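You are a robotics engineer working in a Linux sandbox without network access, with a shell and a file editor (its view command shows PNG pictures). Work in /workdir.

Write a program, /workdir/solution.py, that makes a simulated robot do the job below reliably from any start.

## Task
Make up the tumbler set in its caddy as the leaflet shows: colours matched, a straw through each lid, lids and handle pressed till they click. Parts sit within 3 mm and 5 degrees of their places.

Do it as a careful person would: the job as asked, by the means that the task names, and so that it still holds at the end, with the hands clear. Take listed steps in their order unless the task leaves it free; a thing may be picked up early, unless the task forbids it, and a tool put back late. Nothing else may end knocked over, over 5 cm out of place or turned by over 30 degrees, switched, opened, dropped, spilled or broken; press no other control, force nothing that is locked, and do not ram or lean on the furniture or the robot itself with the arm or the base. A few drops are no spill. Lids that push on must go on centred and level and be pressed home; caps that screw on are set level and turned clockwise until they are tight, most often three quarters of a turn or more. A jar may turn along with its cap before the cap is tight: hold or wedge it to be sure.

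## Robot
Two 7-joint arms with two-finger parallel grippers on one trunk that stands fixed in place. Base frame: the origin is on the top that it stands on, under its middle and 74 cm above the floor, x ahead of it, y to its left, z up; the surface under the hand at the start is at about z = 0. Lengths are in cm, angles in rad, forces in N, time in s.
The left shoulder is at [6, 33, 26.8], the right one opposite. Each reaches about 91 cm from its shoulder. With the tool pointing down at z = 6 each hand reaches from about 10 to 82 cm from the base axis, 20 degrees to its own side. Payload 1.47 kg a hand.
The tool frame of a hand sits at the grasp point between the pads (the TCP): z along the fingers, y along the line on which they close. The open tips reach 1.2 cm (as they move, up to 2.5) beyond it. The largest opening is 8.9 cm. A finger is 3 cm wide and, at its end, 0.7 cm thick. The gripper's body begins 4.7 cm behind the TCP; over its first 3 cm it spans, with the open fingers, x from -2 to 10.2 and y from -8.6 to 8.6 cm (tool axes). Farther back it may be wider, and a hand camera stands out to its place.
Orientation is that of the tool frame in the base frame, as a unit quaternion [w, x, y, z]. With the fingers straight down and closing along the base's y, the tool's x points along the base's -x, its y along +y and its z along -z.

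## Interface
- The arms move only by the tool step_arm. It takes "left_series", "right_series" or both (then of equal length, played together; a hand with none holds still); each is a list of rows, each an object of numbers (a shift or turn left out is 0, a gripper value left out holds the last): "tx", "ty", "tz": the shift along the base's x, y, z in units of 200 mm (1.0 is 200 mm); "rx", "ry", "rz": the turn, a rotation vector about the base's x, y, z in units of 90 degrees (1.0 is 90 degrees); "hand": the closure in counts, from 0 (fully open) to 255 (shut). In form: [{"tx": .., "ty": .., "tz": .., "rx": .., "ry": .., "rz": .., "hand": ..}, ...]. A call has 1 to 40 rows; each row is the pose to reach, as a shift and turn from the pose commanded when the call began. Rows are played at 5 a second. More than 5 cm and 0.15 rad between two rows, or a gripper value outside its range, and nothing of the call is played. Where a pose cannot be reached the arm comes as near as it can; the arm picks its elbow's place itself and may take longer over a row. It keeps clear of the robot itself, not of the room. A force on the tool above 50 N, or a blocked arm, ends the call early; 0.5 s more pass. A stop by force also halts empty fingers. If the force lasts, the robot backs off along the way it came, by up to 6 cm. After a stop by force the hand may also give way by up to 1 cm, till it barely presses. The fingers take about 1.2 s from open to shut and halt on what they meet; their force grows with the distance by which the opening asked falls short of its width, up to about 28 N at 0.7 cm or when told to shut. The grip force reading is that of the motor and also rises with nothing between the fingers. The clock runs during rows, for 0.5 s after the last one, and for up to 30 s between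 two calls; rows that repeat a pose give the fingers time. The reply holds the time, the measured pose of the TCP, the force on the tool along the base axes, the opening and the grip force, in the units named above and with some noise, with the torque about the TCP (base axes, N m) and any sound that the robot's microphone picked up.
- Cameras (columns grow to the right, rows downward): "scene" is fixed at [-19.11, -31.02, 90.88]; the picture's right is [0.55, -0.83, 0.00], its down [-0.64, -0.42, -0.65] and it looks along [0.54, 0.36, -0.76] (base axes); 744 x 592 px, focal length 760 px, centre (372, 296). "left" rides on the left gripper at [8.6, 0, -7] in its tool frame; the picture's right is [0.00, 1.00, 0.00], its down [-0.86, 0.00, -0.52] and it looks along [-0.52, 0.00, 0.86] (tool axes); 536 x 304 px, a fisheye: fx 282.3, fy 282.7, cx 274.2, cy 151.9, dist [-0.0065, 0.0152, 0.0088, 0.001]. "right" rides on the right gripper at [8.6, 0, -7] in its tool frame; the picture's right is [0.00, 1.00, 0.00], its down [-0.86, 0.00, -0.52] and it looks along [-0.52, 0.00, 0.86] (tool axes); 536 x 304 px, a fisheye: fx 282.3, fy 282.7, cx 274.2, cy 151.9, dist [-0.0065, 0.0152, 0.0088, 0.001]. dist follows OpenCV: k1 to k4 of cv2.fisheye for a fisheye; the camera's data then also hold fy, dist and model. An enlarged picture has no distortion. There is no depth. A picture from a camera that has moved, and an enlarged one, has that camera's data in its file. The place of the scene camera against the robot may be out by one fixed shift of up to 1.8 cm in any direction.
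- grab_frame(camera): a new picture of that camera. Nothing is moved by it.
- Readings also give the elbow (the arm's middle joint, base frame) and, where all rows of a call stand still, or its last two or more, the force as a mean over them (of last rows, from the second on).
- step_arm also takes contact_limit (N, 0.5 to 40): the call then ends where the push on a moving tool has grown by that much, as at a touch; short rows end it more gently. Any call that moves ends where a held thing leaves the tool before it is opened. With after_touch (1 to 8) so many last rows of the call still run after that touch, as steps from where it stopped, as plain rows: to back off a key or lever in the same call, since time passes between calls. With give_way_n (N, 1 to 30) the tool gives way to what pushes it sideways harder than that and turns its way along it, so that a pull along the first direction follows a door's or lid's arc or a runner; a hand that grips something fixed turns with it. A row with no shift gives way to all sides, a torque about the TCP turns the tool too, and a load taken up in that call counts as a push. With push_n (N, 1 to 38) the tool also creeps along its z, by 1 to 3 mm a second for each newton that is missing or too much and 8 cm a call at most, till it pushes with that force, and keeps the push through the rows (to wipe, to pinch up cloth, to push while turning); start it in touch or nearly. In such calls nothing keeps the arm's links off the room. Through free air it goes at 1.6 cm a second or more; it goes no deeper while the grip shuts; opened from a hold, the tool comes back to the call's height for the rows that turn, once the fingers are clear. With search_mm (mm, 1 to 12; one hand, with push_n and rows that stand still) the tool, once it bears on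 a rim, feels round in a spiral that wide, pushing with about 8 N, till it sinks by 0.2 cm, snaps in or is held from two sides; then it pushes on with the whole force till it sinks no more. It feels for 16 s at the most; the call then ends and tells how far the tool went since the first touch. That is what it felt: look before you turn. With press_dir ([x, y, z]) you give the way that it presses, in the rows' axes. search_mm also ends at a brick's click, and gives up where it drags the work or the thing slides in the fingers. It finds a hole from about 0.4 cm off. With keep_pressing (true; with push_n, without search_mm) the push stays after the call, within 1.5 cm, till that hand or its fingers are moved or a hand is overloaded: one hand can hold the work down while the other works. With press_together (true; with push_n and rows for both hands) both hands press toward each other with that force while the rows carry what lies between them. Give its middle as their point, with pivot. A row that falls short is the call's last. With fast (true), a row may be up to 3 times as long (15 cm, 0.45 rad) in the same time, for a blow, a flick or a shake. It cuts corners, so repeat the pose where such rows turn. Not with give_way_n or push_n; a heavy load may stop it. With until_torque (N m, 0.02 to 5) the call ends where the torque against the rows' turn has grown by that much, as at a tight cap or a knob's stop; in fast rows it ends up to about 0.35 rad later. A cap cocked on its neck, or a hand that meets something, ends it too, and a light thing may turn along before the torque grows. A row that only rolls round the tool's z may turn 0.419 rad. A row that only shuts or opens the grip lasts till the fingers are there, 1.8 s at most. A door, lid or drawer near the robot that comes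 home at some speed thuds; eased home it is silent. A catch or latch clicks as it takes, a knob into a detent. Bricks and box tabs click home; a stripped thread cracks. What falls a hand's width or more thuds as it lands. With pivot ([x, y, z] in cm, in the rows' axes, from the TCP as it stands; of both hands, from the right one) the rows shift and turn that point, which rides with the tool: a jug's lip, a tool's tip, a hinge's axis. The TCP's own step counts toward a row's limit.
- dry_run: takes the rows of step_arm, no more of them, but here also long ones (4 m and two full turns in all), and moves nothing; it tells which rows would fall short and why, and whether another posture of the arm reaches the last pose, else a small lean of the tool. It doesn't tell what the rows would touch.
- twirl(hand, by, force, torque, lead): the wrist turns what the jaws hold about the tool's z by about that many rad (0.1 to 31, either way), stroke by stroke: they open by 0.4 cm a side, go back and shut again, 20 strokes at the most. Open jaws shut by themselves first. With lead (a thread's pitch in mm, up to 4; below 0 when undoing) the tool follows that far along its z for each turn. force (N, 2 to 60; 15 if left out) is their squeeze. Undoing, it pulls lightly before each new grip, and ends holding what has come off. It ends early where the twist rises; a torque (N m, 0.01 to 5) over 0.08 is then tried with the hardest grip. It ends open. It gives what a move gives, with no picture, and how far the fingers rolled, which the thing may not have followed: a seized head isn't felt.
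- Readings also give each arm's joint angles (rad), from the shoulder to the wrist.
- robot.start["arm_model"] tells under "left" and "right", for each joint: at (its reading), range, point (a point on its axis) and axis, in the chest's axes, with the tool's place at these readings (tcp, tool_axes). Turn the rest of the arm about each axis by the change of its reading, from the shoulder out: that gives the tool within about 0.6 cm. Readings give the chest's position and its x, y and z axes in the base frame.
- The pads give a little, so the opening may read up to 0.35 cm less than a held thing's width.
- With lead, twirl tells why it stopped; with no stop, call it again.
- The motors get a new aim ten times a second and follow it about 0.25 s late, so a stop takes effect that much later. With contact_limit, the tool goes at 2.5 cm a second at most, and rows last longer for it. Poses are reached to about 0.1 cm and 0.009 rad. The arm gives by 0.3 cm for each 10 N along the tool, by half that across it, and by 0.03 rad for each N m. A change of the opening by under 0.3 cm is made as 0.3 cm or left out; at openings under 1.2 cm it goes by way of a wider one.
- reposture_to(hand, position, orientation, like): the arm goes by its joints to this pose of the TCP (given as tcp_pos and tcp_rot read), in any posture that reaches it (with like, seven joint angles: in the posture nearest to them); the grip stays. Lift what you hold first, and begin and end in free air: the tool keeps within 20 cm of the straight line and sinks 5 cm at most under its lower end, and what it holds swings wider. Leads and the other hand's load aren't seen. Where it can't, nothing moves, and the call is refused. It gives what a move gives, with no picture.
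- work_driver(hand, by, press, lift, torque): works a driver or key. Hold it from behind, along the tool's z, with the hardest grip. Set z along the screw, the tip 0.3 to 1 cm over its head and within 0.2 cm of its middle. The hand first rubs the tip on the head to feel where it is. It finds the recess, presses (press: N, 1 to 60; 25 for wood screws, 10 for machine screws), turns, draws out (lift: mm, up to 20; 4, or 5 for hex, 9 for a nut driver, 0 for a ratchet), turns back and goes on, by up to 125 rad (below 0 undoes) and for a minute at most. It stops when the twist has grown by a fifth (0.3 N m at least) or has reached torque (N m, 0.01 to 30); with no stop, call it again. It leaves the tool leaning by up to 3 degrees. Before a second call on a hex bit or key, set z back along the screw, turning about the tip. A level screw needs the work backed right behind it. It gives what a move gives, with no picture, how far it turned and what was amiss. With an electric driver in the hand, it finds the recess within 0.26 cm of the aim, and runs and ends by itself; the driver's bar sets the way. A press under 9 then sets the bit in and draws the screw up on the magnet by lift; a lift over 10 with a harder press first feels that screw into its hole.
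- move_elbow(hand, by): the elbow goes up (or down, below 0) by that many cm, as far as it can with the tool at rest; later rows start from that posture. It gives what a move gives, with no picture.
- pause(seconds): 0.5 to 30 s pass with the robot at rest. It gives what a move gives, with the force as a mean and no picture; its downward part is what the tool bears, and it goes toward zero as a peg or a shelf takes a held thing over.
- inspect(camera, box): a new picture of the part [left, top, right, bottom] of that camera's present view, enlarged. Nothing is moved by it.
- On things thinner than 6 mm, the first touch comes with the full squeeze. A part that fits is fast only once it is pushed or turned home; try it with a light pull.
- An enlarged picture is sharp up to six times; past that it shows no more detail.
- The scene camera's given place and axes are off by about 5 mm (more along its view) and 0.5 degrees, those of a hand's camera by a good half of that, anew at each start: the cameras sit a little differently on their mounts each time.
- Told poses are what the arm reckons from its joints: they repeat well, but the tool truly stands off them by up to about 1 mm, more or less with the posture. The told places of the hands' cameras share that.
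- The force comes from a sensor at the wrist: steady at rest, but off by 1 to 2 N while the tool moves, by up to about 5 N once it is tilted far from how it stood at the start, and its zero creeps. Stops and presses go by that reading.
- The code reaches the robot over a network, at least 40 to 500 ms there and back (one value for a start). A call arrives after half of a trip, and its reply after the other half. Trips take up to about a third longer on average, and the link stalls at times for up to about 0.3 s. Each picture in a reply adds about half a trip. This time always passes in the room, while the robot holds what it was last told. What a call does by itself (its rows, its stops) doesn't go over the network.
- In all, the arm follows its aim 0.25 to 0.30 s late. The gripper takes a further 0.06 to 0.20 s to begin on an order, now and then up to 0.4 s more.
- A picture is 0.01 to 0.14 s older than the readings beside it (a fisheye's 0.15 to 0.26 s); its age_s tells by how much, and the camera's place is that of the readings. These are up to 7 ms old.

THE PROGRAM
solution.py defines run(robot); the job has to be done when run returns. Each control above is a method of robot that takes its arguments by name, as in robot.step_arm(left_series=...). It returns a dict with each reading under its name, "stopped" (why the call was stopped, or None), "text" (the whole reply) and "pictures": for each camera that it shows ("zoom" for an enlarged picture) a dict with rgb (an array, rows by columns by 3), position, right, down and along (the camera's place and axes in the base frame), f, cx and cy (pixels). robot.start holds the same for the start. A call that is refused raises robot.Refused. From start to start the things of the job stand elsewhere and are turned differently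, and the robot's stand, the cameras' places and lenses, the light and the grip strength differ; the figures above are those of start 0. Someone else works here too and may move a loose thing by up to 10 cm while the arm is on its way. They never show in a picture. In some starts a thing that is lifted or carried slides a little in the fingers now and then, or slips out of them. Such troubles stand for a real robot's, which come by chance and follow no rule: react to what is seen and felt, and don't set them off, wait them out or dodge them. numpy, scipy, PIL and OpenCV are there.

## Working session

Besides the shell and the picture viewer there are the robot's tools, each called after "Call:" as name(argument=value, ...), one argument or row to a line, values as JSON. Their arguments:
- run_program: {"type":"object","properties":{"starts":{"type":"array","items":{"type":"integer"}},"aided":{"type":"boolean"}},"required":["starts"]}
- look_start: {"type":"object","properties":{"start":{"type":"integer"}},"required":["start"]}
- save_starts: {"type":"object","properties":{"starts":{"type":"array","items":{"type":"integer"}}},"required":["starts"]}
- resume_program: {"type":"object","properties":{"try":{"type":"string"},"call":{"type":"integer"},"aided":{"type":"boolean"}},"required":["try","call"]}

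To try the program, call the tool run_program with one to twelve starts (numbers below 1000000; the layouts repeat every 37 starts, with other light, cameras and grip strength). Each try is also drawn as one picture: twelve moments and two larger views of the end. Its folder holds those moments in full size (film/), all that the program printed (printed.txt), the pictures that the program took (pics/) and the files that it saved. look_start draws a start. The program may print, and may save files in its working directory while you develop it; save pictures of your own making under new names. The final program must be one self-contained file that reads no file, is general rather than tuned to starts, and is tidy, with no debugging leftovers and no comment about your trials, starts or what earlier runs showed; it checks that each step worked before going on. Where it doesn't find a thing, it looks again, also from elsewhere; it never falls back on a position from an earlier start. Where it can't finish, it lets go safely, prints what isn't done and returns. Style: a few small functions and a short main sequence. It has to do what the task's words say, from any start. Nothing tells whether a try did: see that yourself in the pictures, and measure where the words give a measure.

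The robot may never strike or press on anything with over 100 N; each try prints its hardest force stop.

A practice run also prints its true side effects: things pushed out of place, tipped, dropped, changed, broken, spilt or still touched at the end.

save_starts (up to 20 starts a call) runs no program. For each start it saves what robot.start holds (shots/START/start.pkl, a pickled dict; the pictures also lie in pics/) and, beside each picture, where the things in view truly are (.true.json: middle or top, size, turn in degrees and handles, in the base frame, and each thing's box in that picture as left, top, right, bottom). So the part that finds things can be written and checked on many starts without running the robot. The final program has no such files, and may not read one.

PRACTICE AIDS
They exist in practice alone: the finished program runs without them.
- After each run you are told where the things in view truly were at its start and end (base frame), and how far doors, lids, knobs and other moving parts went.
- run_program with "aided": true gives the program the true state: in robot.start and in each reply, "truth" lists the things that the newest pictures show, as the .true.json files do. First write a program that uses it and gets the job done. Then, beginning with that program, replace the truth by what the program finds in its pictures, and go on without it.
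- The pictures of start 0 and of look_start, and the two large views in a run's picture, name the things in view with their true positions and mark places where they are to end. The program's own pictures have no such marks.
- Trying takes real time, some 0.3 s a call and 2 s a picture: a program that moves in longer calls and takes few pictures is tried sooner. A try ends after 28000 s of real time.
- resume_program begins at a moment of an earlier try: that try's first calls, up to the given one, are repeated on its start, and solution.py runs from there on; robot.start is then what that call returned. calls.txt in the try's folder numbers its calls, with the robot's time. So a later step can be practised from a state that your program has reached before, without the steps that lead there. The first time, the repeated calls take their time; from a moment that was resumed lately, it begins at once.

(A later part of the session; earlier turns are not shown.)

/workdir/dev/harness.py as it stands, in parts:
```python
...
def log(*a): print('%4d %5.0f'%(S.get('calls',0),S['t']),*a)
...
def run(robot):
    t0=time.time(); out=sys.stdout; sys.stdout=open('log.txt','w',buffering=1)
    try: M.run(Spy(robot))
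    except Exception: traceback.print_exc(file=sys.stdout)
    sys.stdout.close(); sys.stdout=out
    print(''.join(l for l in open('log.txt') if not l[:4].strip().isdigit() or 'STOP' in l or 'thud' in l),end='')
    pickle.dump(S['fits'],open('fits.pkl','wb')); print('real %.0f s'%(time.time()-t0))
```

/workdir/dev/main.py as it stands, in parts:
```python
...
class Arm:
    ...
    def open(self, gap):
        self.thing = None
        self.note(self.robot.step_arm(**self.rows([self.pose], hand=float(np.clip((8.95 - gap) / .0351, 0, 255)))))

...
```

Call:
run_program(
  starts=[2,6,35,10,11,26,28,8,23,17,20,34],
  aided=true,
)

```text
start 2: the program ran to its end; ended at 851 s after 436 calls; force stops 0; side effects: none; picture: runs/019_start2/film.png
truly, at the start (base frame, cm): tumbler caddy middle [18.0, 3.0, 2.0], turned 87.0 degrees; straw tumbler middle [25.4, 27.9, 6.3], turned 45.0 degrees; steel straw middle [34.5, -18.1, 9.4], turned -95.0 degrees; straw tumbler middle [35.2, 31.8, 6.3], turned 115.0 degrees; steel straw middle [34.0, -23.1, 9.4], turned -95.0 degrees; straw tumbler middle [10.5, 23.1, 6.3], turned 72.0 degrees; steel straw middle [33.6, -28.1, 9.4], turned -95.0 degrees; straw lid middle [24.0, -32.6, 1.1], turned 83.0 degrees; straw lid middle [21.2, 39.1, 1.1], turned -70.0 degrees; straw lid middle [45.7, 5.9, 1.1], turned 103.0 degrees; caddy handle middle [37.5, -36.4, 0.8], turned -27.0 degrees; straw block middle [33.8, -25.6, 2.3], turned -95.0 degrees; tumbler leaflet middle [61.7, -11.4, 13.3], turned -89.0 degrees; tumbler box middle [60.9, 32.3, 9.5], turned -90.0 degrees
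truly, at the end (base frame, cm): tumbler caddy middle [18.2, 3.3, 2.0], turned 88.0 degrees; straw tumbler middle [21.0, -1.8, 6.9], turned -3.0 degrees; steel straw middle [12.5, 3.5, 10.0], turned -66.0 degrees; straw tumbler middle [12.5, 3.6, 6.9], turned 113.0 degrees; steel straw middle [21.4, 8.2, 10.0], turned -48.0 degrees; straw tumbler middle [21.3, 8.3, 6.9], turned 84.0 degrees; steel straw middle [21.1, -1.9, 10.0], turned -83.0 degrees; straw lid middle [21.0, -1.8, 13.2], turned 170.0 degrees; straw lid middle [12.5, 3.6, 13.2], turned -148.0 degrees; straw lid middle [21.3, 8.3, 13.2], turned 146.0 degrees; caddy handle middle [18.2, 3.3, 12.2], turned 89.0 degrees
Trouble: the right hand did not get through: stopped in row 3 (right hand): the force on the tool changed by as much as was asked; the commanded pose now lies on the row's line, as far along as the tool got
Trouble: the handle cannot be passed on
The set is made up.
real 796 s

start 6: the program ran to its end; ended at 765 s after 394 calls; force stops 0; side effects: none; picture: runs/019_start6/film.png
truly, at the start (base frame, cm): tumbler caddy middle [36.1, 17.7, 2.0], turned -119.0 degrees; straw tumbler middle [12.9, 25.0, 6.3], turned -107.0 degrees; steel straw middle [33.5, -3.0, 9.4], turned -90.0 degrees; straw tumbler middle [33.3, 51.1, 6.3], turned 121.0 degrees; steel straw middle [33.5, -8.0, 9.4], turned -90.0 degrees; straw tumbler middle [35.2, 60.2, 6.3], turned 50.0 degrees; steel straw middle [33.5, -13.0, 9.4], turned -90.0 degrees; straw lid middle [18.9, -5.1, 1.1], turned -161.0 degrees; straw lid middle [16.5, 11.4, 1.1], turned 145.0 degrees; straw lid middle [16.2, 38.3, 1.1], turned -163.0 degrees; caddy handle middle [43.3, -17.7, 0.8], turned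 -16.0 degrees; tumbler leaflet middle [63.1, 9.1, 13.3], turned -88.0 degrees; straw block middle [33.5, -10.5, 2.3], turned -90.0 degrees; tumbler box middle [60.9, 47.3, 9.5], turned -90.0 degrees; tumbler box middle [70.0, 47.3, 9.5], turned -93.0 degrees
truly, at the end (base frame, cm): tumbler caddy middle [36.3, 17.7, 2.0], turned -119.0 degrees; straw tumbler middle [36.2, 23.5, 6.9], turned -77.0 degrees; steel straw middle [41.3, 14.8, 10.0], turned -59.0 degrees; straw tumbler middle [41.4, 14.9, 6.9], turned 61.0 degrees; steel straw middle [36.3, 23.5, 10.0], turned -29.0 degrees; straw tumbler middle [31.3, 14.7, 6.9], turned -55.0 degrees; steel straw middle [31.3, 14.7, 10.0], turned -44.0 degrees; straw lid middle [36.2, 23.5, 13.2], turned -84.0 degrees; straw lid middle [41.4, 14.9, 13.2], turned 148.0 degrees; straw lid middle [31.3, 14.7, 13.2], turned 153.0 degrees; caddy handle middle [36.3, 17.7, 12.2], turned -120.0 degrees
Trouble: the blue lid is not where it should be
The set is made up.
real 672 s

start 35: the program ran to its end; ended at 948 s after 453 calls; force stops 0; side effects: none; picture: runs/019_start35/film.png
truly, at the start (base frame, cm): tumbler caddy middle [26.3, -0.9, 2.0], turned 113.0 degrees; straw tumbler middle [39.9, 24.7, 6.3], turned -81.0 degrees; steel straw middle [36.7, -20.4, 9.4], turned -117.0 degrees; straw tumbler middle [16.6, 22.3, 6.3], turned 170.0 degrees; steel straw middle [34.4, -24.9, 9.4], turned -117.0 degrees; straw tumbler middle [34.7, 34.6, 6.3], turned -21.0 degrees; steel straw middle [32.1, -29.3, 9.4], turned -117.0 degrees; straw lid middle [20.0, -27.4, 1.1], turned 167.0 degrees; straw lid middle [28.7, 20.9, 1.1], turned -159.0 degrees; straw lid middle [16.5, 38.5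, 1.1], turned -18.0 degrees; caddy handle middle [36.4, -12.9, 1.1], turned 63.0 degrees; tumbler leaflet middle [61.0, -1.9, 13.3], turned -88.0 degrees; straw block middle [33.3, -27.1, 2.3], turned -117.0 degrees; tumbler box middle [60.9, 32.3, 9.5], turned -90.0 degrees
truly, at the end (base frame, cm): tumbler caddy middle [26.5, -0.7, 2.0], turned 113.0 degrees; straw tumbler middle [31.1, -4.2, 6.9], turned -117.0 degrees; steel straw middle [21.2, -3.0, 10.0], turned -81.0 degrees; straw tumbler middle [21.2, -3.0, 6.9], turned 149.0 degrees; steel straw middle [31.2, -4.3, 10.0], turned -99.0 degrees; straw tumbler middle [27.2, 5.1, 6.9], turned -86.0 degrees; steel straw middle [27.3, 5.0, 10.0], turned -46.0 degrees; straw lid middle [31.1, -4.2, 13.2], turned 143.0 degrees; straw lid middle [21.2, -3.0, 13.2], turned 164.0 degrees; straw lid middle [27.2, 5.1, 13.2], turned -85.0 degrees; caddy handle middle [36.4, -12.8, 1.1], turned 62.0 degrees
 158   311 STOP stopped in row 3 (right hand): the held thing left the tool; the commanded pose is now the measured one
Trouble: the left hand did not get through: stopped in row 3 (left hand): the force on the tool changed by as much as was asked; the commanded pose now lies on the row's line, as far along as the tool got
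Trouble: the left hand did not get through: stopped in row 3 (left hand): the force on the tool changed by as much as was asked; the commanded pose now lies on the row's line, as far along as the tool got
Trouble: the left hand did not get through: stopped in row 3 (left hand): the force on the tool changed by as much as was asked; the commanded pose now lies on the row's line, as far along as the tool got
Trouble: the left hand did not get through: stopped in row 3 (left hand): the force on the tool changed by as much as was asked; the commanded pose now lies on the row's line, as far along as the tool got
Trouble: the left hand did not get through: stopped in row 3 (left hand): the force on the tool changed by as much as was asked; the commanded pose now lies on the row's line, as far along as the tool got
Not done: handle
real 785 s

start 10: the program ran to its end; ended at 497 s after 235 calls; force stops 0; side effects: none; picture: runs/019_start10/film.png
truly, at the start (base frame, cm): tumbler caddy middle [33.5, 0.6, 2.0], turned -87.0 degrees; straw tumbler middle [36.9, 22.9, 6.3], turned 88.0 degrees; steel straw middle [35.7, -19.7, 9.4], turned -68.0 degrees; straw tumbler middle [47.3, 39.2, 6.3], turned -148.0 degrees; steel straw middle [37.5, -24.4, 9.4], turned -68.0 degrees; straw tumbler middle [46.5, 18.8, 6.3], turned 93.0 degrees; steel straw middle [39.3, -29.0, 9.4], turned -68.0 degrees; straw lid middle [23.1, -27.4, 1.1], turned 31.0 degrees; straw lid middle [11.6, 11.9, 1.1], turned -116.0 degrees; straw lid middle [3.1, 21.3, 1.1], turned 154.0 degrees; caddy handle middle [10.3, -11.7, 0.8], turned 89.0 degrees; tumbler leaflet middle [64.7, 2.3, 13.3], turned -90.0 degrees; straw block middle [38.4, -26.7, 2.3], turned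 -68.0 degrees; tumbler box middle [60.9, 32.3, 9.5], turned -90.0 degrees
truly, at the end (base frame, cm): tumbler caddy middle [33.6, 0.5, 2.0], turned -87.0 degrees; straw tumbler middle [41.1, 14.7, 2.4], turned 27.0 degrees; steel straw middle [35.7, -19.7, 9.4], turned -68.0 degrees; straw tumbler middle [39.4, 0.9, 6.9], turned 170.0 degrees; steel straw middle [37.5, -24.4, 9.4], turned -68.0 degrees; straw tumbler middle [47.0, 18.8, 6.3], turned 90.0 degrees; steel straw middle [39.3, -29.0, 9.4], turned -68.0 degrees; straw lid middle [23.1, -27.4, 1.1], turned 31.0 degrees; straw lid middle [11.6, 11.9, 1.1], turned -116.0 degrees; straw lid middle [3.1, 21.3, 1.1], turned 154.0 degrees; caddy handle middle [10.3, -11.7, 0.8], turned 89.0 degrees
  88   171 STOP stopped in row 4 (left hand): the held thing left the tool; the commanded pose is now the measured one
Trouble: the green tumbler slipped out of the fingers
Trouble: the left hand did not get through: stopped in row 5 (left hand): the force on the tool changed by as much as was asked; the commanded pose now lies on the row's line, as far along as the tool got
Trouble: the left hand did not get through: stopped in row 5 (left hand): the force on the tool changed by as much as was asked; the commanded pose now lies on the row's line, as far along as the tool got
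Trouble: the left hand did not get through: stopped in row 6 (left hand): the force on the tool changed by as much as was asked; the commanded pose now lies on the row's line, as far along as the tool got
Trouble: the left hand did not get through: stopped in row 5 (left hand): the force on the tool changed by as much as was asked; the commanded pose now lies on the row's line, as far along as the tool got
Not done: green tumbler, blue tumbler, pink lid, green lid, blue lid, pink straw, green straw, blue straw, handle
real 446 s

start 11: the program ran to its end; ended at 722 s after 356 calls; force stops 0; side effects: none; picture: runs/019_start11/film.png
truly, at the start (base frame, cm): tumbler caddy middle [35.4, 13.0, 2.0], turned 85.0 degrees; straw tumbler middle [15.2, 27.5, 6.3], turned 121.0 degrees; steel straw middle [44.1, -7.6, 9.4], turned -119.0 degrees; straw tumbler middle [32.3, 33.4, 6.3], turned -49.0 degrees; steel straw middle [41.6, -12.0, 9.4], turned -119.0 degrees; straw tumbler middle [41.9, 40.1, 6.3], turned 83.0 degrees; steel straw middle [39.2, -16.3, 9.4], turned -119.0 degrees; straw lid middle [11.6, -14.6, 1.1], turned 169.0 degrees; straw lid middle [21.8, 39.6, 1.1], turned 163.0 degrees; straw lid middle [15.0, -4.2, 1.1], turned -100.0 degrees; caddy handle middle [36.3, -31.2, 0.8], turned 118.0 degrees; tumbler leaflet middle [63.4, 3.6, 13.3], turned -87.0 degrees; straw block middle [40.4, -14.2, 2.3], turned -119.0 degrees
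truly, at the end (base frame, cm): tumbler caddy middle [35.4, 12.9, 2.0], turned 85.0 degrees; straw tumbler middle [37.9, 7.7, 6.9], turned 101.0 degrees; steel straw middle [38.8, 17.8, 10.0], turned -62.0 degrees; straw tumbler middle [29.7, 13.4, 6.9], turned -83.0 degrees; steel straw middle [38.0, 7.6, 10.0], turned -76.0 degrees; straw tumbler middle [38.8, 17.7, 6.9], turned 10.0 degrees; steel straw middle [29.7, 13.3, 10.0], turned -107.0 degrees; straw lid middle [37.9, 7.7, 13.2], turned -150.0 degrees; straw lid middle [29.7, 13.4, 13.2], turned 98.0 degrees; straw lid middle [38.8, 17.7, 13.2], turned -59.0 degrees; caddy handle middle [35.4, 12.9, 12.2], turned 86.0 degrees
The set is made up.
real 673 s

start 26: the program ran to its end; ended at 750 s after 355 calls; force stops 0; side effects: none; picture: runs/019_start26/film.png
truly, at the start (base frame, cm): tumbler caddy middle [34.4, 3.1, 2.0], turned -83.0 degrees; straw tumbler middle [19.8, 32.6, 6.3], turned -2.0 degrees; steel straw middle [33.5, -13.0, 9.4], turned -90.0 degrees; straw tumbler middle [38.4, 26.8, 6.3], turned -82.0 degrees; steel straw middle [33.5, -18.0, 9.4], turned -90.0 degrees; straw tumbler middle [37.9, 38.4, 6.3], turned 131.0 degrees; steel straw middle [33.5, -23.0, 9.4], turned -90.0 degrees; straw lid middle [41.3, -25.0, 1.1], turned -91.0 degrees; straw lid middle [17.3, 6.7, 1.1], turned -113.0 degrees; straw lid middle [12.8, 22.4, 1.1], turned 58.0 degrees; caddy handle middle [13.7, -12.7, 0.8], turned 158.0 degrees; tumbler leaflet middle [60.0, -6.3, 13.3], turned -82.0 degrees; straw block middle [33.5, -20.5, 2.3], turned -90.0 degrees; tumbler box middle [60.9, 37.3, 9.5], turned -90.0 degrees
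truly, at the end (base frame, cm): tumbler caddy middle [34.4, 3.2, 2.0], turned -83.0 degrees; straw tumbler middle [31.0, 7.8, 6.9], turned -54.0 degrees; steel straw middle [31.1, 7.8, 10.0], turned -37.0 degrees; straw tumbler middle [40.2, 3.9, 6.9], turned -105.0 degrees; steel straw middle [40.3, 3.9, 10.0], turned -104.0 degrees; straw tumbler middle [32.2, -2.1, 6.9], turned 92.0 degrees; steel straw middle [32.3, -2.1, 10.0], turned -83.0 degrees; straw lid middle [31.0, 7.8, 13.2], turned -71.0 degrees; straw lid middle [40.2, 3.9, 13.2], turned -137.0 degrees; straw lid middle [32.2, -2.1, 13.2], turned 109.0 degrees; caddy handle middle [34.4, 3.2, 12.2], turned 97.0 degrees
The set is made up.
real 657 s

start 28: the program ran to its end; ended at 1242 s after 543 calls; force stops 0; side effects: none; picture: runs/019_start28/film.png
truly, at the start (base frame, cm): tumbler caddy middle [38.4, 13.8, 2.0], turned 5.0 degrees; straw tumbler middle [16.7, 41.0, 6.3], turned 16.0 degrees; steel straw middle [31.6, -9.4, 9.4], turned -78.0 degrees; straw tumbler middle [28.5, 56.5, 6.3], turned 109.0 degrees; steel straw middle [32.6, -14.3, 9.4], turned -78.0 degrees; straw tumbler middle [33.0, 37.7, 6.3], turned -104.0 degrees; steel straw middle [33.6, -19.2, 9.4], turned -78.0 degrees; straw lid middle [10.1, -18.1, 1.1], turned -147.0 degrees; straw lid middle [14.2, 23.3, 1.1], turned -161.0 degrees; straw lid middle [43.2, 33.5, 1.1], turned -28.0 degrees; caddy handle middle [37.5, -4.2, 0.8], turned 54.0 degrees; straw block middle [33.1, -16.8, 2.3], turned -78.0 degrees; tumbler leaflet middle [61.9, 7.4, 13.3], turned -90.0 degrees; tumbler box middle [60.9, 42.3, 9.5], turned -90.0 degrees; tumbler box middle [70.0, 42.3, 9.5], turned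 -93.0 degrees; tumbler box middle [60.9, 51.2, 9.5], turned -91.0 degrees
truly, at the end (base frame, cm): tumbler caddy middle [38.6, 14.1, 2.0], turned 5.0 degrees; straw tumbler middle [33.8, 10.8, 6.9], turned -70.0 degrees; steel straw middle [43.9, 11.7, 10.0], turned -41.0 degrees; straw tumbler middle [38.1, 19.9, 6.9], turned 81.0 degrees; steel straw middle [33.9, 10.8, 10.0], turned -80.0 degrees; straw tumbler middle [43.9, 11.6, 6.9], turned -174.0 degrees; steel straw middle [38.2, 19.8, 10.0], turned -92.0 degrees; straw lid middle [33.8, 10.8, 13.2], turned 116.0 degrees; straw lid middle [38.1, 19.9, 13.2], turned -126.0 degrees; straw lid middle [43.9, 11.6, 13.2], turned -112.0 degrees; caddy handle middle [38.6, 14.1, 12.2], turned -176.0 degrees
  73   154 heard: thud
  73   154 STOP stopped in row 7 (left hand): the held thing left the tool; the commanded pose is now the measured one
Trouble: the pink tumbler slipped out of the fingers
Trouble: the left hand did not get through: stopped in row 3 (left hand): the force on the tool changed by as much as was asked; the commanded pose now lies on the row's line, as far along as the tool got
 416   939 STOP stopped in row 2 (right hand): the held thing left the tool; the commanded pose is now the measured one
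Trouble: the handle slipped out of the fingers
 458  1047 heard: thud
 458  1047 STOP stopped in row 6 (right hand): the held thing left the tool; the commanded pose is now the measured one
Trouble: the handle slipped out of the fingers
The set is made up.
real 1010 s

start 8: the program ran to its end; ended at 841 s after 359 calls; force stops 0; side effects: none; picture: runs/019_start8/film.png
truly, at the start (base frame, cm): tumbler caddy middle [31.7, 10.5, 2.0], turned -90.0 degrees; straw tumbler middle [42.8, 25.9, 6.3], turned 29.0 degrees; steel straw middle [37.0, -10.4, 9.4], turned -73.0 degrees; straw tumbler middle [31.0, 26.4, 6.3], turned -32.0 degrees; steel straw middle [38.5, -15.2, 9.4], turned -73.0 degrees; straw tumbler middle [26.4, 36.8, 6.3], turned -161.0 degrees; steel straw middle [40.0, -20.0, 9.4], turned -73.0 degrees; straw lid middle [14.7, -13.2, 1.1], turned -56.0 degrees; straw lid middle [13.4, 22.5, 1.1], turned 52.0 degrees; straw lid middle [15.8, 9.1, 1.1], turned -67.0 degrees; caddy handle middle [28.1, -10.2, 0.8], turned 1.0 degrees; tumbler leaflet middle [62.7, 7.8, 13.3], turned -85.0 degrees; straw block middle [39.3, -17.6, 2.3], turned -73.0 degrees; tumbler box middle [60.9, 42.3, 9.5], turned -90.0 degrees; tumbler box middle [70.0, 42.3, 9.5], turned -93.0 degrees; tumbler box middle [60.9, 51.2, 9.5], turned -91.0 degrees
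truly, at the end (base frame, cm): tumbler caddy middle [32.0, 10.6, 2.0], turned -90.0 degrees; straw tumbler middle [29.1, 15.7, 6.9], turned 58.0 degrees; steel straw middle [29.1, 5.5, 10.0], turned -43.0 degrees; straw tumbler middle [37.8, 10.6, 6.9], turned -46.0 degrees; steel straw middle [29.1, 15.6, 10.0], turned -68.0 degrees; straw tumbler middle [29.1, 5.6, 6.9], turned 155.0 degrees; steel straw middle [37.9, 10.5, 10.0], turned 64.0 degrees; straw lid middle [29.1, 15.7, 13.2], turned -130.0 degrees; straw lid middle [37.8, 10.6, 13.2], turned 67.0 degrees; straw lid middle [29.1, 5.6, 13.2], turned -81.0 degrees; caddy handle middle [32.0, 10.6, 12.2], turned 90.0 degrees
The set is made up.
real 724 s

start 23: the program ran to its end; ended at 745 s after 358 calls; force stops 0; side effects: none; picture: runs/019_start23/film.png
truly, at the start (base frame, cm): tumbler caddy middle [25.1, -1.3, 2.0], turned -91.0 degrees; straw tumbler middle [30.0, 20.8, 6.3], turned -5.0 degrees; steel straw middle [25.4, -23.7, 9.4], turned -107.0 degrees; straw tumbler middle [21.4, 25.5, 6.3], turned 124.0 degrees; steel straw middle [23.9, -28.4, 9.4], turned -107.0 degrees; straw tumbler middle [43.2, 17.3, 6.3], turned -95.0 degrees; steel straw middle [22.5, -33.2, 9.4], turned -107.0 degrees; straw lid middle [2.6, -15.2, 1.1], turned -29.0 degrees; straw lid middle [9.7, 3.9, 1.1], turned -178.0 degrees; straw lid middle [17.3, 39.3, 1.1], turned 121.0 degrees; caddy handle middle [37.0, -31.6, 0.8], turned 11.0 degrees; tumbler leaflet middle [59.4, -1.0, 13.3], turned -89.0 degrees; straw block middle [23.2, -30.8, 2.3], turned -107.0 degrees; tumbler box middle [55.9, 27.3, 9.5], turned -90.0 degrees
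truly, at the end (base frame, cm): tumbler caddy middle [25.0, -1.3, 2.0], turned -91.0 degrees; straw tumbler middle [22.3, 3.8, 6.9], turned -36.0 degrees; steel straw middle [30.8, -1.3, 10.0], turned -110.0 degrees; straw tumbler middle [30.8, -1.4, 6.9], turned 125.0 degrees; steel straw middle [22.0, -6.3, 10.0], turned -57.0 degrees; straw tumbler middle [22.0, -6.3, 6.9], turned -129.0 degrees; steel straw middle [22.2, 3.9, 10.0], turned -91.0 degrees; straw lid middle [22.3, 3.8, 13.2], turned 4.0 degrees; straw lid middle [30.8, -1.4, 13.2], turned -172.0 degrees; straw lid middle [22.0, -6.3, 13.2], turned 60.0 degrees; caddy handle middle [25.0, -1.3, 12.2], turned 88.0 degrees
The set is made up.
real 676 s

start 17: the program ran to its end; ended at 781 s after 361 calls; force stops 0; side effects: none; picture: runs/019_start17/film.png
truly, at the start (base frame, cm): tumbler caddy middle [27.0, 6.2, 2.0], turned -85.0 degrees; straw tumbler middle [32.4, 31.4, 6.3], turned 178.0 degrees; steel straw middle [22.5, -10.9, 9.4], turned -71.0 degrees; straw tumbler middle [23.6, 25.4, 6.3], turned -113.0 degrees; steel straw middle [24.2, -15.6, 9.4], turned -71.0 degrees; straw tumbler middle [35.1, 41.9, 6.3], turned 15.0 degrees; steel straw middle [25.8, -20.3, 9.4], turned -71.0 degrees; straw lid middle [7.9, -13.8, 1.1], turned 48.0 degrees; straw lid middle [20.3, 35.3, 1.1], turned 132.0 degrees; straw lid middle [3.9, 11.9, 1.1], turned -56.0 degrees; caddy handle middle [35.1, -24.0, 0.8], turned 8.0 degrees; tumbler leaflet middle [53.9, -3.8, 13.3], turned -82.0 degrees; tumbler box middle [55.9, 37.3, 9.5], turned -90.0 degrees; tumbler box middle [65.0, 37.3, 9.5], turned -93.0 degrees; straw block middle [25.0, -18.0, 2.3], turned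 -71.0 degrees; tumbler box middle [55.9, 46.2, 9.5], turned -91.0 degrees
truly, at the end (base frame, cm): tumbler caddy middle [27.4, 6.5, 2.0], turned -85.0 degrees; straw tumbler middle [24.1, 11.3, 6.9], turned 123.0 degrees; steel straw middle [24.2, 11.4, 10.0], turned -42.0 degrees; straw tumbler middle [33.2, 7.0, 6.9], turned -139.0 degrees; steel straw middle [25.0, 1.3, 10.0], turned -55.0 degrees; straw tumbler middle [25.0, 1.3, 6.9], turned -26.0 degrees; steel straw middle [33.2, 7.1, 10.0], turned -97.0 degrees; straw lid middle [24.1, 11.3, 13.2], turned 51.0 degrees; straw lid middle [33.2, 7.0, 13.2], turned 93.0 degrees; straw lid middle [25.0, 1.3, 13.2], turned -157.0 degrees; caddy handle middle [27.4, 6.5, 12.2], turned 95.0 degrees
The set is made up.
real 683 s

start 20: the program ran to its end; ended at 931 s after 397 calls; force stops 0; side effects: none; picture: runs/019_start20/film.png
truly, at the start (base frame, cm): tumbler caddy middle [34.9, 7.2, 2.0], turned -93.0 degrees; straw tumbler middle [17.7, 22.9, 6.3], turned -42.0 degrees; steel straw middle [29.9, -12.8, 9.4], turned -84.0 degrees; straw tumbler middle [47.8, 22.3, 6.3], turned -174.0 degrees; steel straw middle [30.4, -17.7, 9.4], turned -84.0 degrees; straw tumbler middle [36.4, 38.2, 6.3], turned 101.0 degrees; steel straw middle [31.0, -22.7, 9.4], turned -84.0 degrees; straw lid middle [19.4, -13.6, 1.1], turned -112.0 degrees; straw lid middle [27.6, 51.6, 1.1], turned 161.0 degrees; straw lid middle [27.3, 41.7, 1.1], turned 55.0 degrees; caddy handle middle [42.1, -7.6, 1.0], turned -168.0 degrees; straw block middle [30.7, -20.2, 2.3], turned -84.0 degrees; tumbler leaflet middle [63.2, 3.8, 13.3], turned -93.0 degrees; tumbler box middle [60.9, 42.3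, 9.5], turned -90.0 degrees
truly, at the end (base frame, cm): tumbler caddy middle [34.9, 7.1, 2.0], turned -93.0 degrees; straw tumbler middle [32.2, 12.3, 6.9], turned -59.0 degrees; steel straw middle [31.7, 2.2, 10.0], turned -119.0 degrees; straw tumbler middle [40.7, 6.7, 6.9], turned 167.0 degrees; steel straw middle [32.2, 12.2, 10.0], turned -70.0 degrees; straw tumbler middle [31.7, 2.2, 6.9], turned 52.0 degrees; steel straw middle [40.6, 6.6, 10.0], turned -101.0 degrees; straw lid middle [32.2, 12.3, 13.2], turned -92.0 degrees; straw lid middle [40.7, 6.7, 13.2], turned 71.0 degrees; straw lid middle [31.7, 2.2, 13.2], turned -8.0 degrees; caddy handle middle [34.9, 7.1, 12.2], turned 87.0 degrees
Trouble: the right hand did not get through: stopped in row 2 (right hand): the force on the tool changed by as much as was asked; the commanded pose now lies on the row's line, as far along as the tool got
The set is made up.
real 807 s

start 34: the program ran to its end; ended at 797 s after 364 calls; force stops 0; side effects: none; picture: runs/019_start34/film.png
truly, at the start (base frame, cm): tumbler caddy middle [31.5, -6.6, 2.0], turned -69.0 degrees; steel straw middle [34.9, -27.4, 9.4], turned -89.0 degrees; steel straw middle [35.0, -32.4, 9.4], turned -89.0 degrees; straw tumbler middle [48.1, 19.9, 6.3], turned 8.0 degrees; steel straw middle [35.0, -37.4, 9.4], turned -89.0 degrees; straw lid middle [43.1, -25.3, 1.1], turned 83.0 degrees; straw lid middle [47.3, 32.3, 1.1], turned -53.0 degrees; straw lid middle [19.9, 10.5, 1.1], turned -89.0 degrees; caddy handle middle [25.9, -25.4, 0.8], turned 118.0 degrees; tumbler leaflet middle [63.8, -9.0, 13.3], turned -91.0 degrees; tumbler box middle [60.9, 22.3, 9.5], turned -90.0 degrees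; tumbler box middle [70.0, 22.3, 9.5], turned -93.0 degrees; straw block middle [35.0, -34.9, 2.3], turned -89.0 degrees; tumbler box middle [60.9, 31.2, 9.5], turned -91.0 degrees; tumbler box middle [70.0, 31.2, 9.5], turned -90.0 degrees; tumbler box middle [60.9, 40.1, 9.5], turned -88.0 degrees
truly, at the end (base frame, cm): tumbler caddy middle [31.3, -6.7, 2.0], turned -69.0 degrees; straw tumbler middle [26.8, -3.1, 6.9], turned 146.0 degrees; steel straw middle [30.3, -12.5, 10.0], turned -69.0 degrees; straw tumbler middle [36.8, -4.7, 6.9], turned 100.0 degrees; steel straw middle [26.7, -3.1, 10.0], turned -98.0 degrees; straw tumbler middle [30.4, -12.5, 6.9], turned -76.0 degrees; steel straw middle [36.7, -4.7, 10.0], turned -6.0 degrees; straw lid middle [26.8, -3.1, 13.2], turned 87.0 degrees; straw lid middle [36.8, -4.7, 13.2], turned 73.0 degrees; straw lid middle [30.4, -12.5, 13.2], turned -128.0 degrees; caddy handle middle [31.3, -6.7, 12.2], turned 111.0 degrees
The set is made up.
real 681 s
```

```bash
cd /workdir && sed -i "s/if not l\[:4\].strip().isdigit() or 'STOP' in l or 'thud' in l),end/if not l[:4].strip().isdigit() or 'STOP' in l or 'thud' in l),end/; s/print(''.join(l for l in open/print(''.join(l[:90].rstrip()+'\\\\n' for l in open/" dev/harness.py && tail -2 dev/harness.py; python - <<'EOF'
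import re
for st,frm,n in ((35,'pick handle',14),(10,'pick green',32),(2,'pick handle',48),(20,'pick handle',22)):
    L=open(f'/workdir/runs/019_start{st}/log.txt').read().split('\n')
    i=[k for k,l in enumerate(L) if frm in l][0]
    print('=====',st); print('\n'.join(l[:170] for l in L[i:i+n]))
EOF
grep -n -B3 -A6 "left the tool" runs/019_start35/log.txt | cut -c1-170
```

```text
    print(''.join(l[:90].rstrip()+'\n' for l in open('log.txt') if not l[:4].strip().isdigit() or 'STOP' in l or 'thud' in l),end='')
    pickle.dump(S['fits'],open('fits.pkl','wb')); print('real %.0f s'%(time.time()-t0))
===== 35
 301   584 pick handle
Trouble: the left hand did not get through: stopped in row 3 (left hand): the force on the tool changed by as much as was asked; the commanded pose now lies on the row's 
 310   606 survey
 338   663   fit#53 locate_caddy q0.21 d[0.07 0.2  0.  ] t[0.  0.  2.1] -> [26.51 -0.71  0.  ]
 338   663   fit#54 survey q0.13 d[ 0.54 -0.5   0.51] t[-2.6 -2.3 11.7] -> [55.06 46.91  6.31]
 338   663     hh:(55.1,46.9 ax[ 0.88 -0.4  -0.27])
 338   663     scores dark120:1.24 dark600:0.66
 338   663 pick handle
Trouble: the left hand did not get through: stopped in row 3 (left hand): the force on the tool changed by as much as was asked; the commanded pose now lies on the row's 
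 345   688 survey
 374   750   fit#55 locate_caddy q0.21 d[0.06 0.23 0.  ] t[0.  0.  2.1] -> [26.53 -0.73  0.  ]
 374   750   fit#56 survey q0.17 d[-0.1   0.22 -0.51] t[  0.4   0.1 -31.4] -> [54.17 47.38  7.24]
 374   750     hh:(54.2,47.4 ax[ 0.87 -0.39 -0.31])
 374   750     scores dark120:1.25 dark600:0.65
===== 10
  77   152 pick green tumbler
  83   162   fit#10 pick q0.90 d[-0.05 -0.14  0.  ] t[0. 0. 0.] -> [36.95 22.86  0.  ]
  85   167   fit#11 pick q0.87 d[-0.02 -0.02  0.  ] t[0. 0. 0.] -> [36.93 22.85  0.  ]
  86   169     seize left None [36.87 22.9  11.08] roll 3 tilt [-0.01  0.11 -0.  ] gap 4.79 F [-0.7 -0.5  0.1]
  88   171 STOP stopped in row 4 (left hand): the held thing left the tool; the commanded pose is now the measured one
  88   171     slip at [37.   22.83 27.13]
Trouble: the green tumbler slipped out of the fingers
  90   174 survey
 118   227   fit#12 locate_caddy q0.28 d[ 0.24 -0.12  0.  ] t[0.  0.  0.1] -> [33.75  0.39  0.  ]
 118   227   fit#13 survey q0.57 d[ 0.41 -0.46 -0.21] t[-1.6 -0.7  6.7] -> [ -1.24 -11.45   0.39]
 118   227   fit#14 survey q0.40 d[-0.13  0.1  -0.22] t[ 2.  -0.4  0. ] -> [38.48 20.24  2.58]
 118   227     gt:(38.5,20.2 ax[ 0.42 -0.91  0.01]) bt:(47.0,19.0) pl:(11.5,12.0) gl:(23.0,-27.5) bl:(3.0,21.5) ps:(37.5,-24.5) gs:(39.5,-29.0) bs:(35.5,-20.0) hh:(-1.2,-
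 118   227     scores dark120:1.30 dark600:0.91 green1:0.45 green120:1.88 blue1:0.74 pink1:1.17 green1:1.20 blue1:0.70 spot1:0.83 spot1:0.83 spot1:0.78
 118   227 pick green tumbler
Trouble: the left hand did not get through: stopped in row 5 (left hand): the force on the tool changed by as much as was asked; the commanded pose now lies on the row's 
 126   253 survey
 154   307   fit#15 locate_caddy q0.28 d[-0.27 -0.09  0.  ] t[0. 0. 0.] -> [33.74  0.4   0.  ]
 154   307   fit#16 survey q0.45 d[ 0.27 -0.51 -0.2 ] t[-1.8 -0.4  4.1] -> [ -1.22 -11.5    0.53]
 154   307   fit#17 survey q0.41 d[-0.06  0.05 -0.22] t[ 1.7 -0.5  0. ] -> [38.45 20.22  2.51]
 154   307     gt:(38.4,20.2 ax[ 0.43 -0.9   0.01]) bt:(47.0,19.0) pl:(11.5,12.0) gl:(23.0,-27.5) bl:(3.0,21.5) ps:(39.5,-29.0) gs:(37.5,-24.5) bs:(35.5,-20.0) hh:(-1.2,-
 154   307     scores dark120:1.30 dark600:0.91 green1:0.44 green120:1.86 blue1:0.77 pink1:1.19 green1:1.20 blue1:0.72 spot1:0.83 spot1:0.83 spot1:0.80
 154   307 pick green tumbler
Trouble: the left hand did not get through: stopped in row 5 (left hand): the force on the tool changed by as much as was asked; the commanded pose now lies on the row's 
 162   332 survey
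 190   386   fit#18 locate_caddy q0.28 d[ 0.24 -0.13  0.  ] t[ 0.   0.  -0.2] -> [33.74  0.38  0.  ]
 190   386   fit#19 survey q0.44 d[ 0.26 -0.52 -0.18] t[-1.8 -0.6  4.2] -> [ -1.21 -11.51   0.54]
 190   386   fit#20 survey q0.39 d[-0.13 -0.11  0.24] t[-1.  -0.6  0. ] -> [38.5  20.23  2.58]
 190   386     gt:(38.5,20.2 ax[ 0.42 -0.91  0.01]) bt:(47.5,19.0) pl:(11.5,12.0) gl:(23.0,-27.5) bl:(3.0,21.5) ps:(39.5,-29.0) gs:(37.5,-24.5) bs:(35.5,-20.0) hh:(-1.2,-
 190   386     scores dark120:1.29 dark600:0.91 green1:0.45 green120:1.85 blue1:0.75 pink1:1.18 green1:1.19 blue1:0.72 spot1:0.84 spot1:0.83 spot1:0.78
 190   386 pick green tumbler
Trouble: the left hand did not get through: stopped in row 6 (left hand): the force on the tool changed by as much as was asked; the commanded pose now lies on the row's 
 198   411 survey
===== 2
 309   577 pick handle
 315   592   fit#53 pick q0.65 d[0.12 0.14 0.08] t[ 0.1 -0.   1.3] -> [ 42.67 -26.35   0.67]
Trouble: the right hand did not get through: stopped in row 3 (right hand): the force on the tool changed by as much as was asked; the commanded pose now lies on the row'
 318   599 survey
 348   664   fit#54 locate_caddy q0.22 d[ 0.14 -0.73  0.  ] t[ 0.   0.  -7.9] -> [18.28  3.21  0.  ]
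 348   664   fit#55 survey q0.57 d[ 0.03 -0.25  0.41] t[-0.   0.2 -7.6] -> [ 42.59 -26.25   0.77]
 348   664     hh:(42.6,-26.3 ax[-0.45 -0.89 -0.  ])
 348   664     scores dark120:1.03 dark600:0.79
 348   664 pick handle
 353   685   fit#56 pick q0.75 d[0.03 0.04 0.  ] t[-0.   0.2  3.5] -> [ 42.61 -26.27   0.74]
 355   690   fit#57 pick q0.49 d[-0.03  0.29  0.01] t[ 0.2  0.1 -0.1] -> [ 42.87 -26.41   0.75]
 356   692     seize right None [ 39.6  -32.38   3.12] roll -118 tilt [ -0.09 -30.14   0.  ] gap 1.6 F [-0.1 -0.4 -0.6]
 358   695 hand_over right
 359   695 dry right hand would fall short: row 7, 8 (row 7: the arm would meet the robot's body; short by 1.0 cm and 1.676 r
 360   695 dry right hand would fall short: row 7, 8 (row 7: the arm would meet the robot's body; short by 1.0 cm and 1.676 r
Trouble: the handle cannot be passed on
 361   697 survey
 390   758   fit#58 locate_caddy q0.21 d[0.15 0.32 0.  ] t[ 0.   0.  10.2] -> [18.29  3.22  0.  ]
 390   758     hh:None
 390   758     scores dark120:1.01
 390   758 hand_over right
 397   780   fit#59 hand_over q0.85 d[-0.01 -0.07 -0.12] t[-0.1  0.3  2.5] -> [ 33.12 -11.91  33.74]
 400   786     seize left None [33.07  7.08 44.51] roll 43 tilt [-60.5   -1.38  -0.  ] gap 1.2 F [-0.1 -0.7  0.2]
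 404   797 place left
 408   803   fit#60 locate_caddy q0.44 d[-0.04 -0.11  0.  ] t[0.  0.  0.1] -> [18.33  3.32  0.  ]
 409   803   fit#61 place q0.94 d[0.04 0.02 0.  ] t[0. 0. 0.] -> [18.28  3.31  0.  ]
 410   803   fit#62 regard q0.89 d[-0.12 -0.    0.07] t[-0.1  0.  -0. ] -> [18.55  4.59 41.73]
 410   803     held handle truth-est [-0.08 -0.12  0.05] tilt 1 est 1.0
 412   812      foot [ 0.09 -0.12  5.9 ]
 414   818     touch left True [18.33  3.13 22.62] roll -24 tilt [ 0.08 -0.24  0.  ] gap 1.2 F [-0.1 -0.1  0. ]
 414   818      foot [-0.07  0.04  0.12]
 417   821   fit#63 confirm q0.72 d[-0.09 -0.03  0.  ] t[0. 0. 0.] -> [18.37  3.34  0.6 ]
 417   821 press handle
 421   826   fit#64 confirm q0.68 d[-0.04 -0.    0.  ] t[0. 0. 0.] -> [18.32  3.3   0.6 ]
 424   835     touch left True [18.33  3.24 26.23] roll 66 tilt [ 0.   -0.34  0.  ] gap 0.0 F [0.  0.  0.9]
 432   842 heard: snap
 432   842     click at [18.29  3.17 26.05] F [-1.8  0.5 27.1]
The set is made up.

===== 20
 295   670 pick handle
 304   699   fit#53 pick q0.63 d[-0.08 -0.02 -0.  ] t[ 0.1 -0.9  7.9] -> [ 44.42 -18.57   0.99]
 306   705   fit#54 pick q0.71 d[0.   0.08 0.03] t[-0.3 -0.2 -0.6] -> [ 44.39 -18.53   1.06]
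 307   707     seize left None [42.06 -7.16  2.73] roll -29 tilt [ 0.39 -0.13  0.  ] gap 1.61 F [ 0.3 -0.3  0.3]
 309   711 hand_over left
 317   731   fit#55 hand_over q0.40 d[-0.3  -0.04 -0.19] t[-1.7  0.5 56.1] -> [32.69 11.53 29.51]
Trouble: the right hand did not get through: stopped in row 2 (right hand): the force on the tool changed by as much as was asked; the commanded pose now lies on the row'
 320   740 survey
 350   819   fit#56 locate_caddy q0.15 d[-0.1   0.05  0.  ] t[ 0.   0.  -0.1] -> [34.91  7.06  0.  ]
 350   819     hh:None
 350   819     scores dark120:1.28
 350   819 hand_over left
 356   839   fit#57 hand_over q0.63 d[-0.   -0.11 -0.22] t[ 1.9  1.1 86.2] -> [32.94 11.48 29.38]
 360   851     seize right None [33.45 -4.02 44.8 ] roll -3 tilt [ 34.22 -29.64   0.  ] gap 1.2 F [-2.7 -2.1  3. ]
 363   860 place right
 366   864   fit#58 locate_caddy q0.40 d[-0.05  0.07  0.  ] t[0. 0. 0.] -> [34.86  7.13  0.  ]
 367   864   fit#59 place q0.77 d[0.   0.08 0.  ] t[ 0.  0. -0.] -> [34.86  7.21  0.  ]
 368   864   fit#60 regard q0.84 d[0.12 0.08 0.31] t[-0.1  0.4  0. ] -> [35.1   5.69 41.5 ]
 368   864     held handle truth-est [0.05 0.17 0.21] tilt 1 est 1.1
 370   875      foot [-0.13 -0.06  5.87]
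 372   882     touch right True [34.8   7.13 22.71] roll 32 tilt [ 0.3   0.82 -0.  ] gap 1.2 F [ 0.5 -0.3  2.1]
 372   882      foot [ 0.05  0.06 -0.07]
62- 151   304     touch right True [21.3  -3.15 16.26] roll -10 tilt [-0.1   0.05  0.  ] gap 2.6 F [-0.1 -0.5  0.5]
63- 157   310 heard: snap
64- 157   310     click at [21.37 -3.1  16.07] F [-2.5 -2.9 23.1]
65: 158   311 STOP stopped in row 3 (right hand): the held thing left the tool; the commanded pose is now the measured one
66- 158   311 pick green lid
67- 164   325   fit#26 pick q0.99 d[ 0.07 -0.01  0.  ] t[0. 0. 0.] -> [ 20.07 -27.51   0.  ]
68- 166   330   fit#27 pick q0.67 d[-0.01 -0.02  0.  ] t[0. 0. 0.] -> [ 20.06 -27.53   0.  ]
69- 167   332     seize right None [ 20.02 -27.51   2.77] roll 39 tilt [ 0.35 29.77  0.  ] gap 5.88 F [ 0.2 -0.4  0.5]
70- 169   336 place right
71- 172   338   fit#28 place q0.61 d[ 0.2  -0.04  0.  ] t[0. 0. 0.] -> [31.07 -4.21  0.6 ]
```

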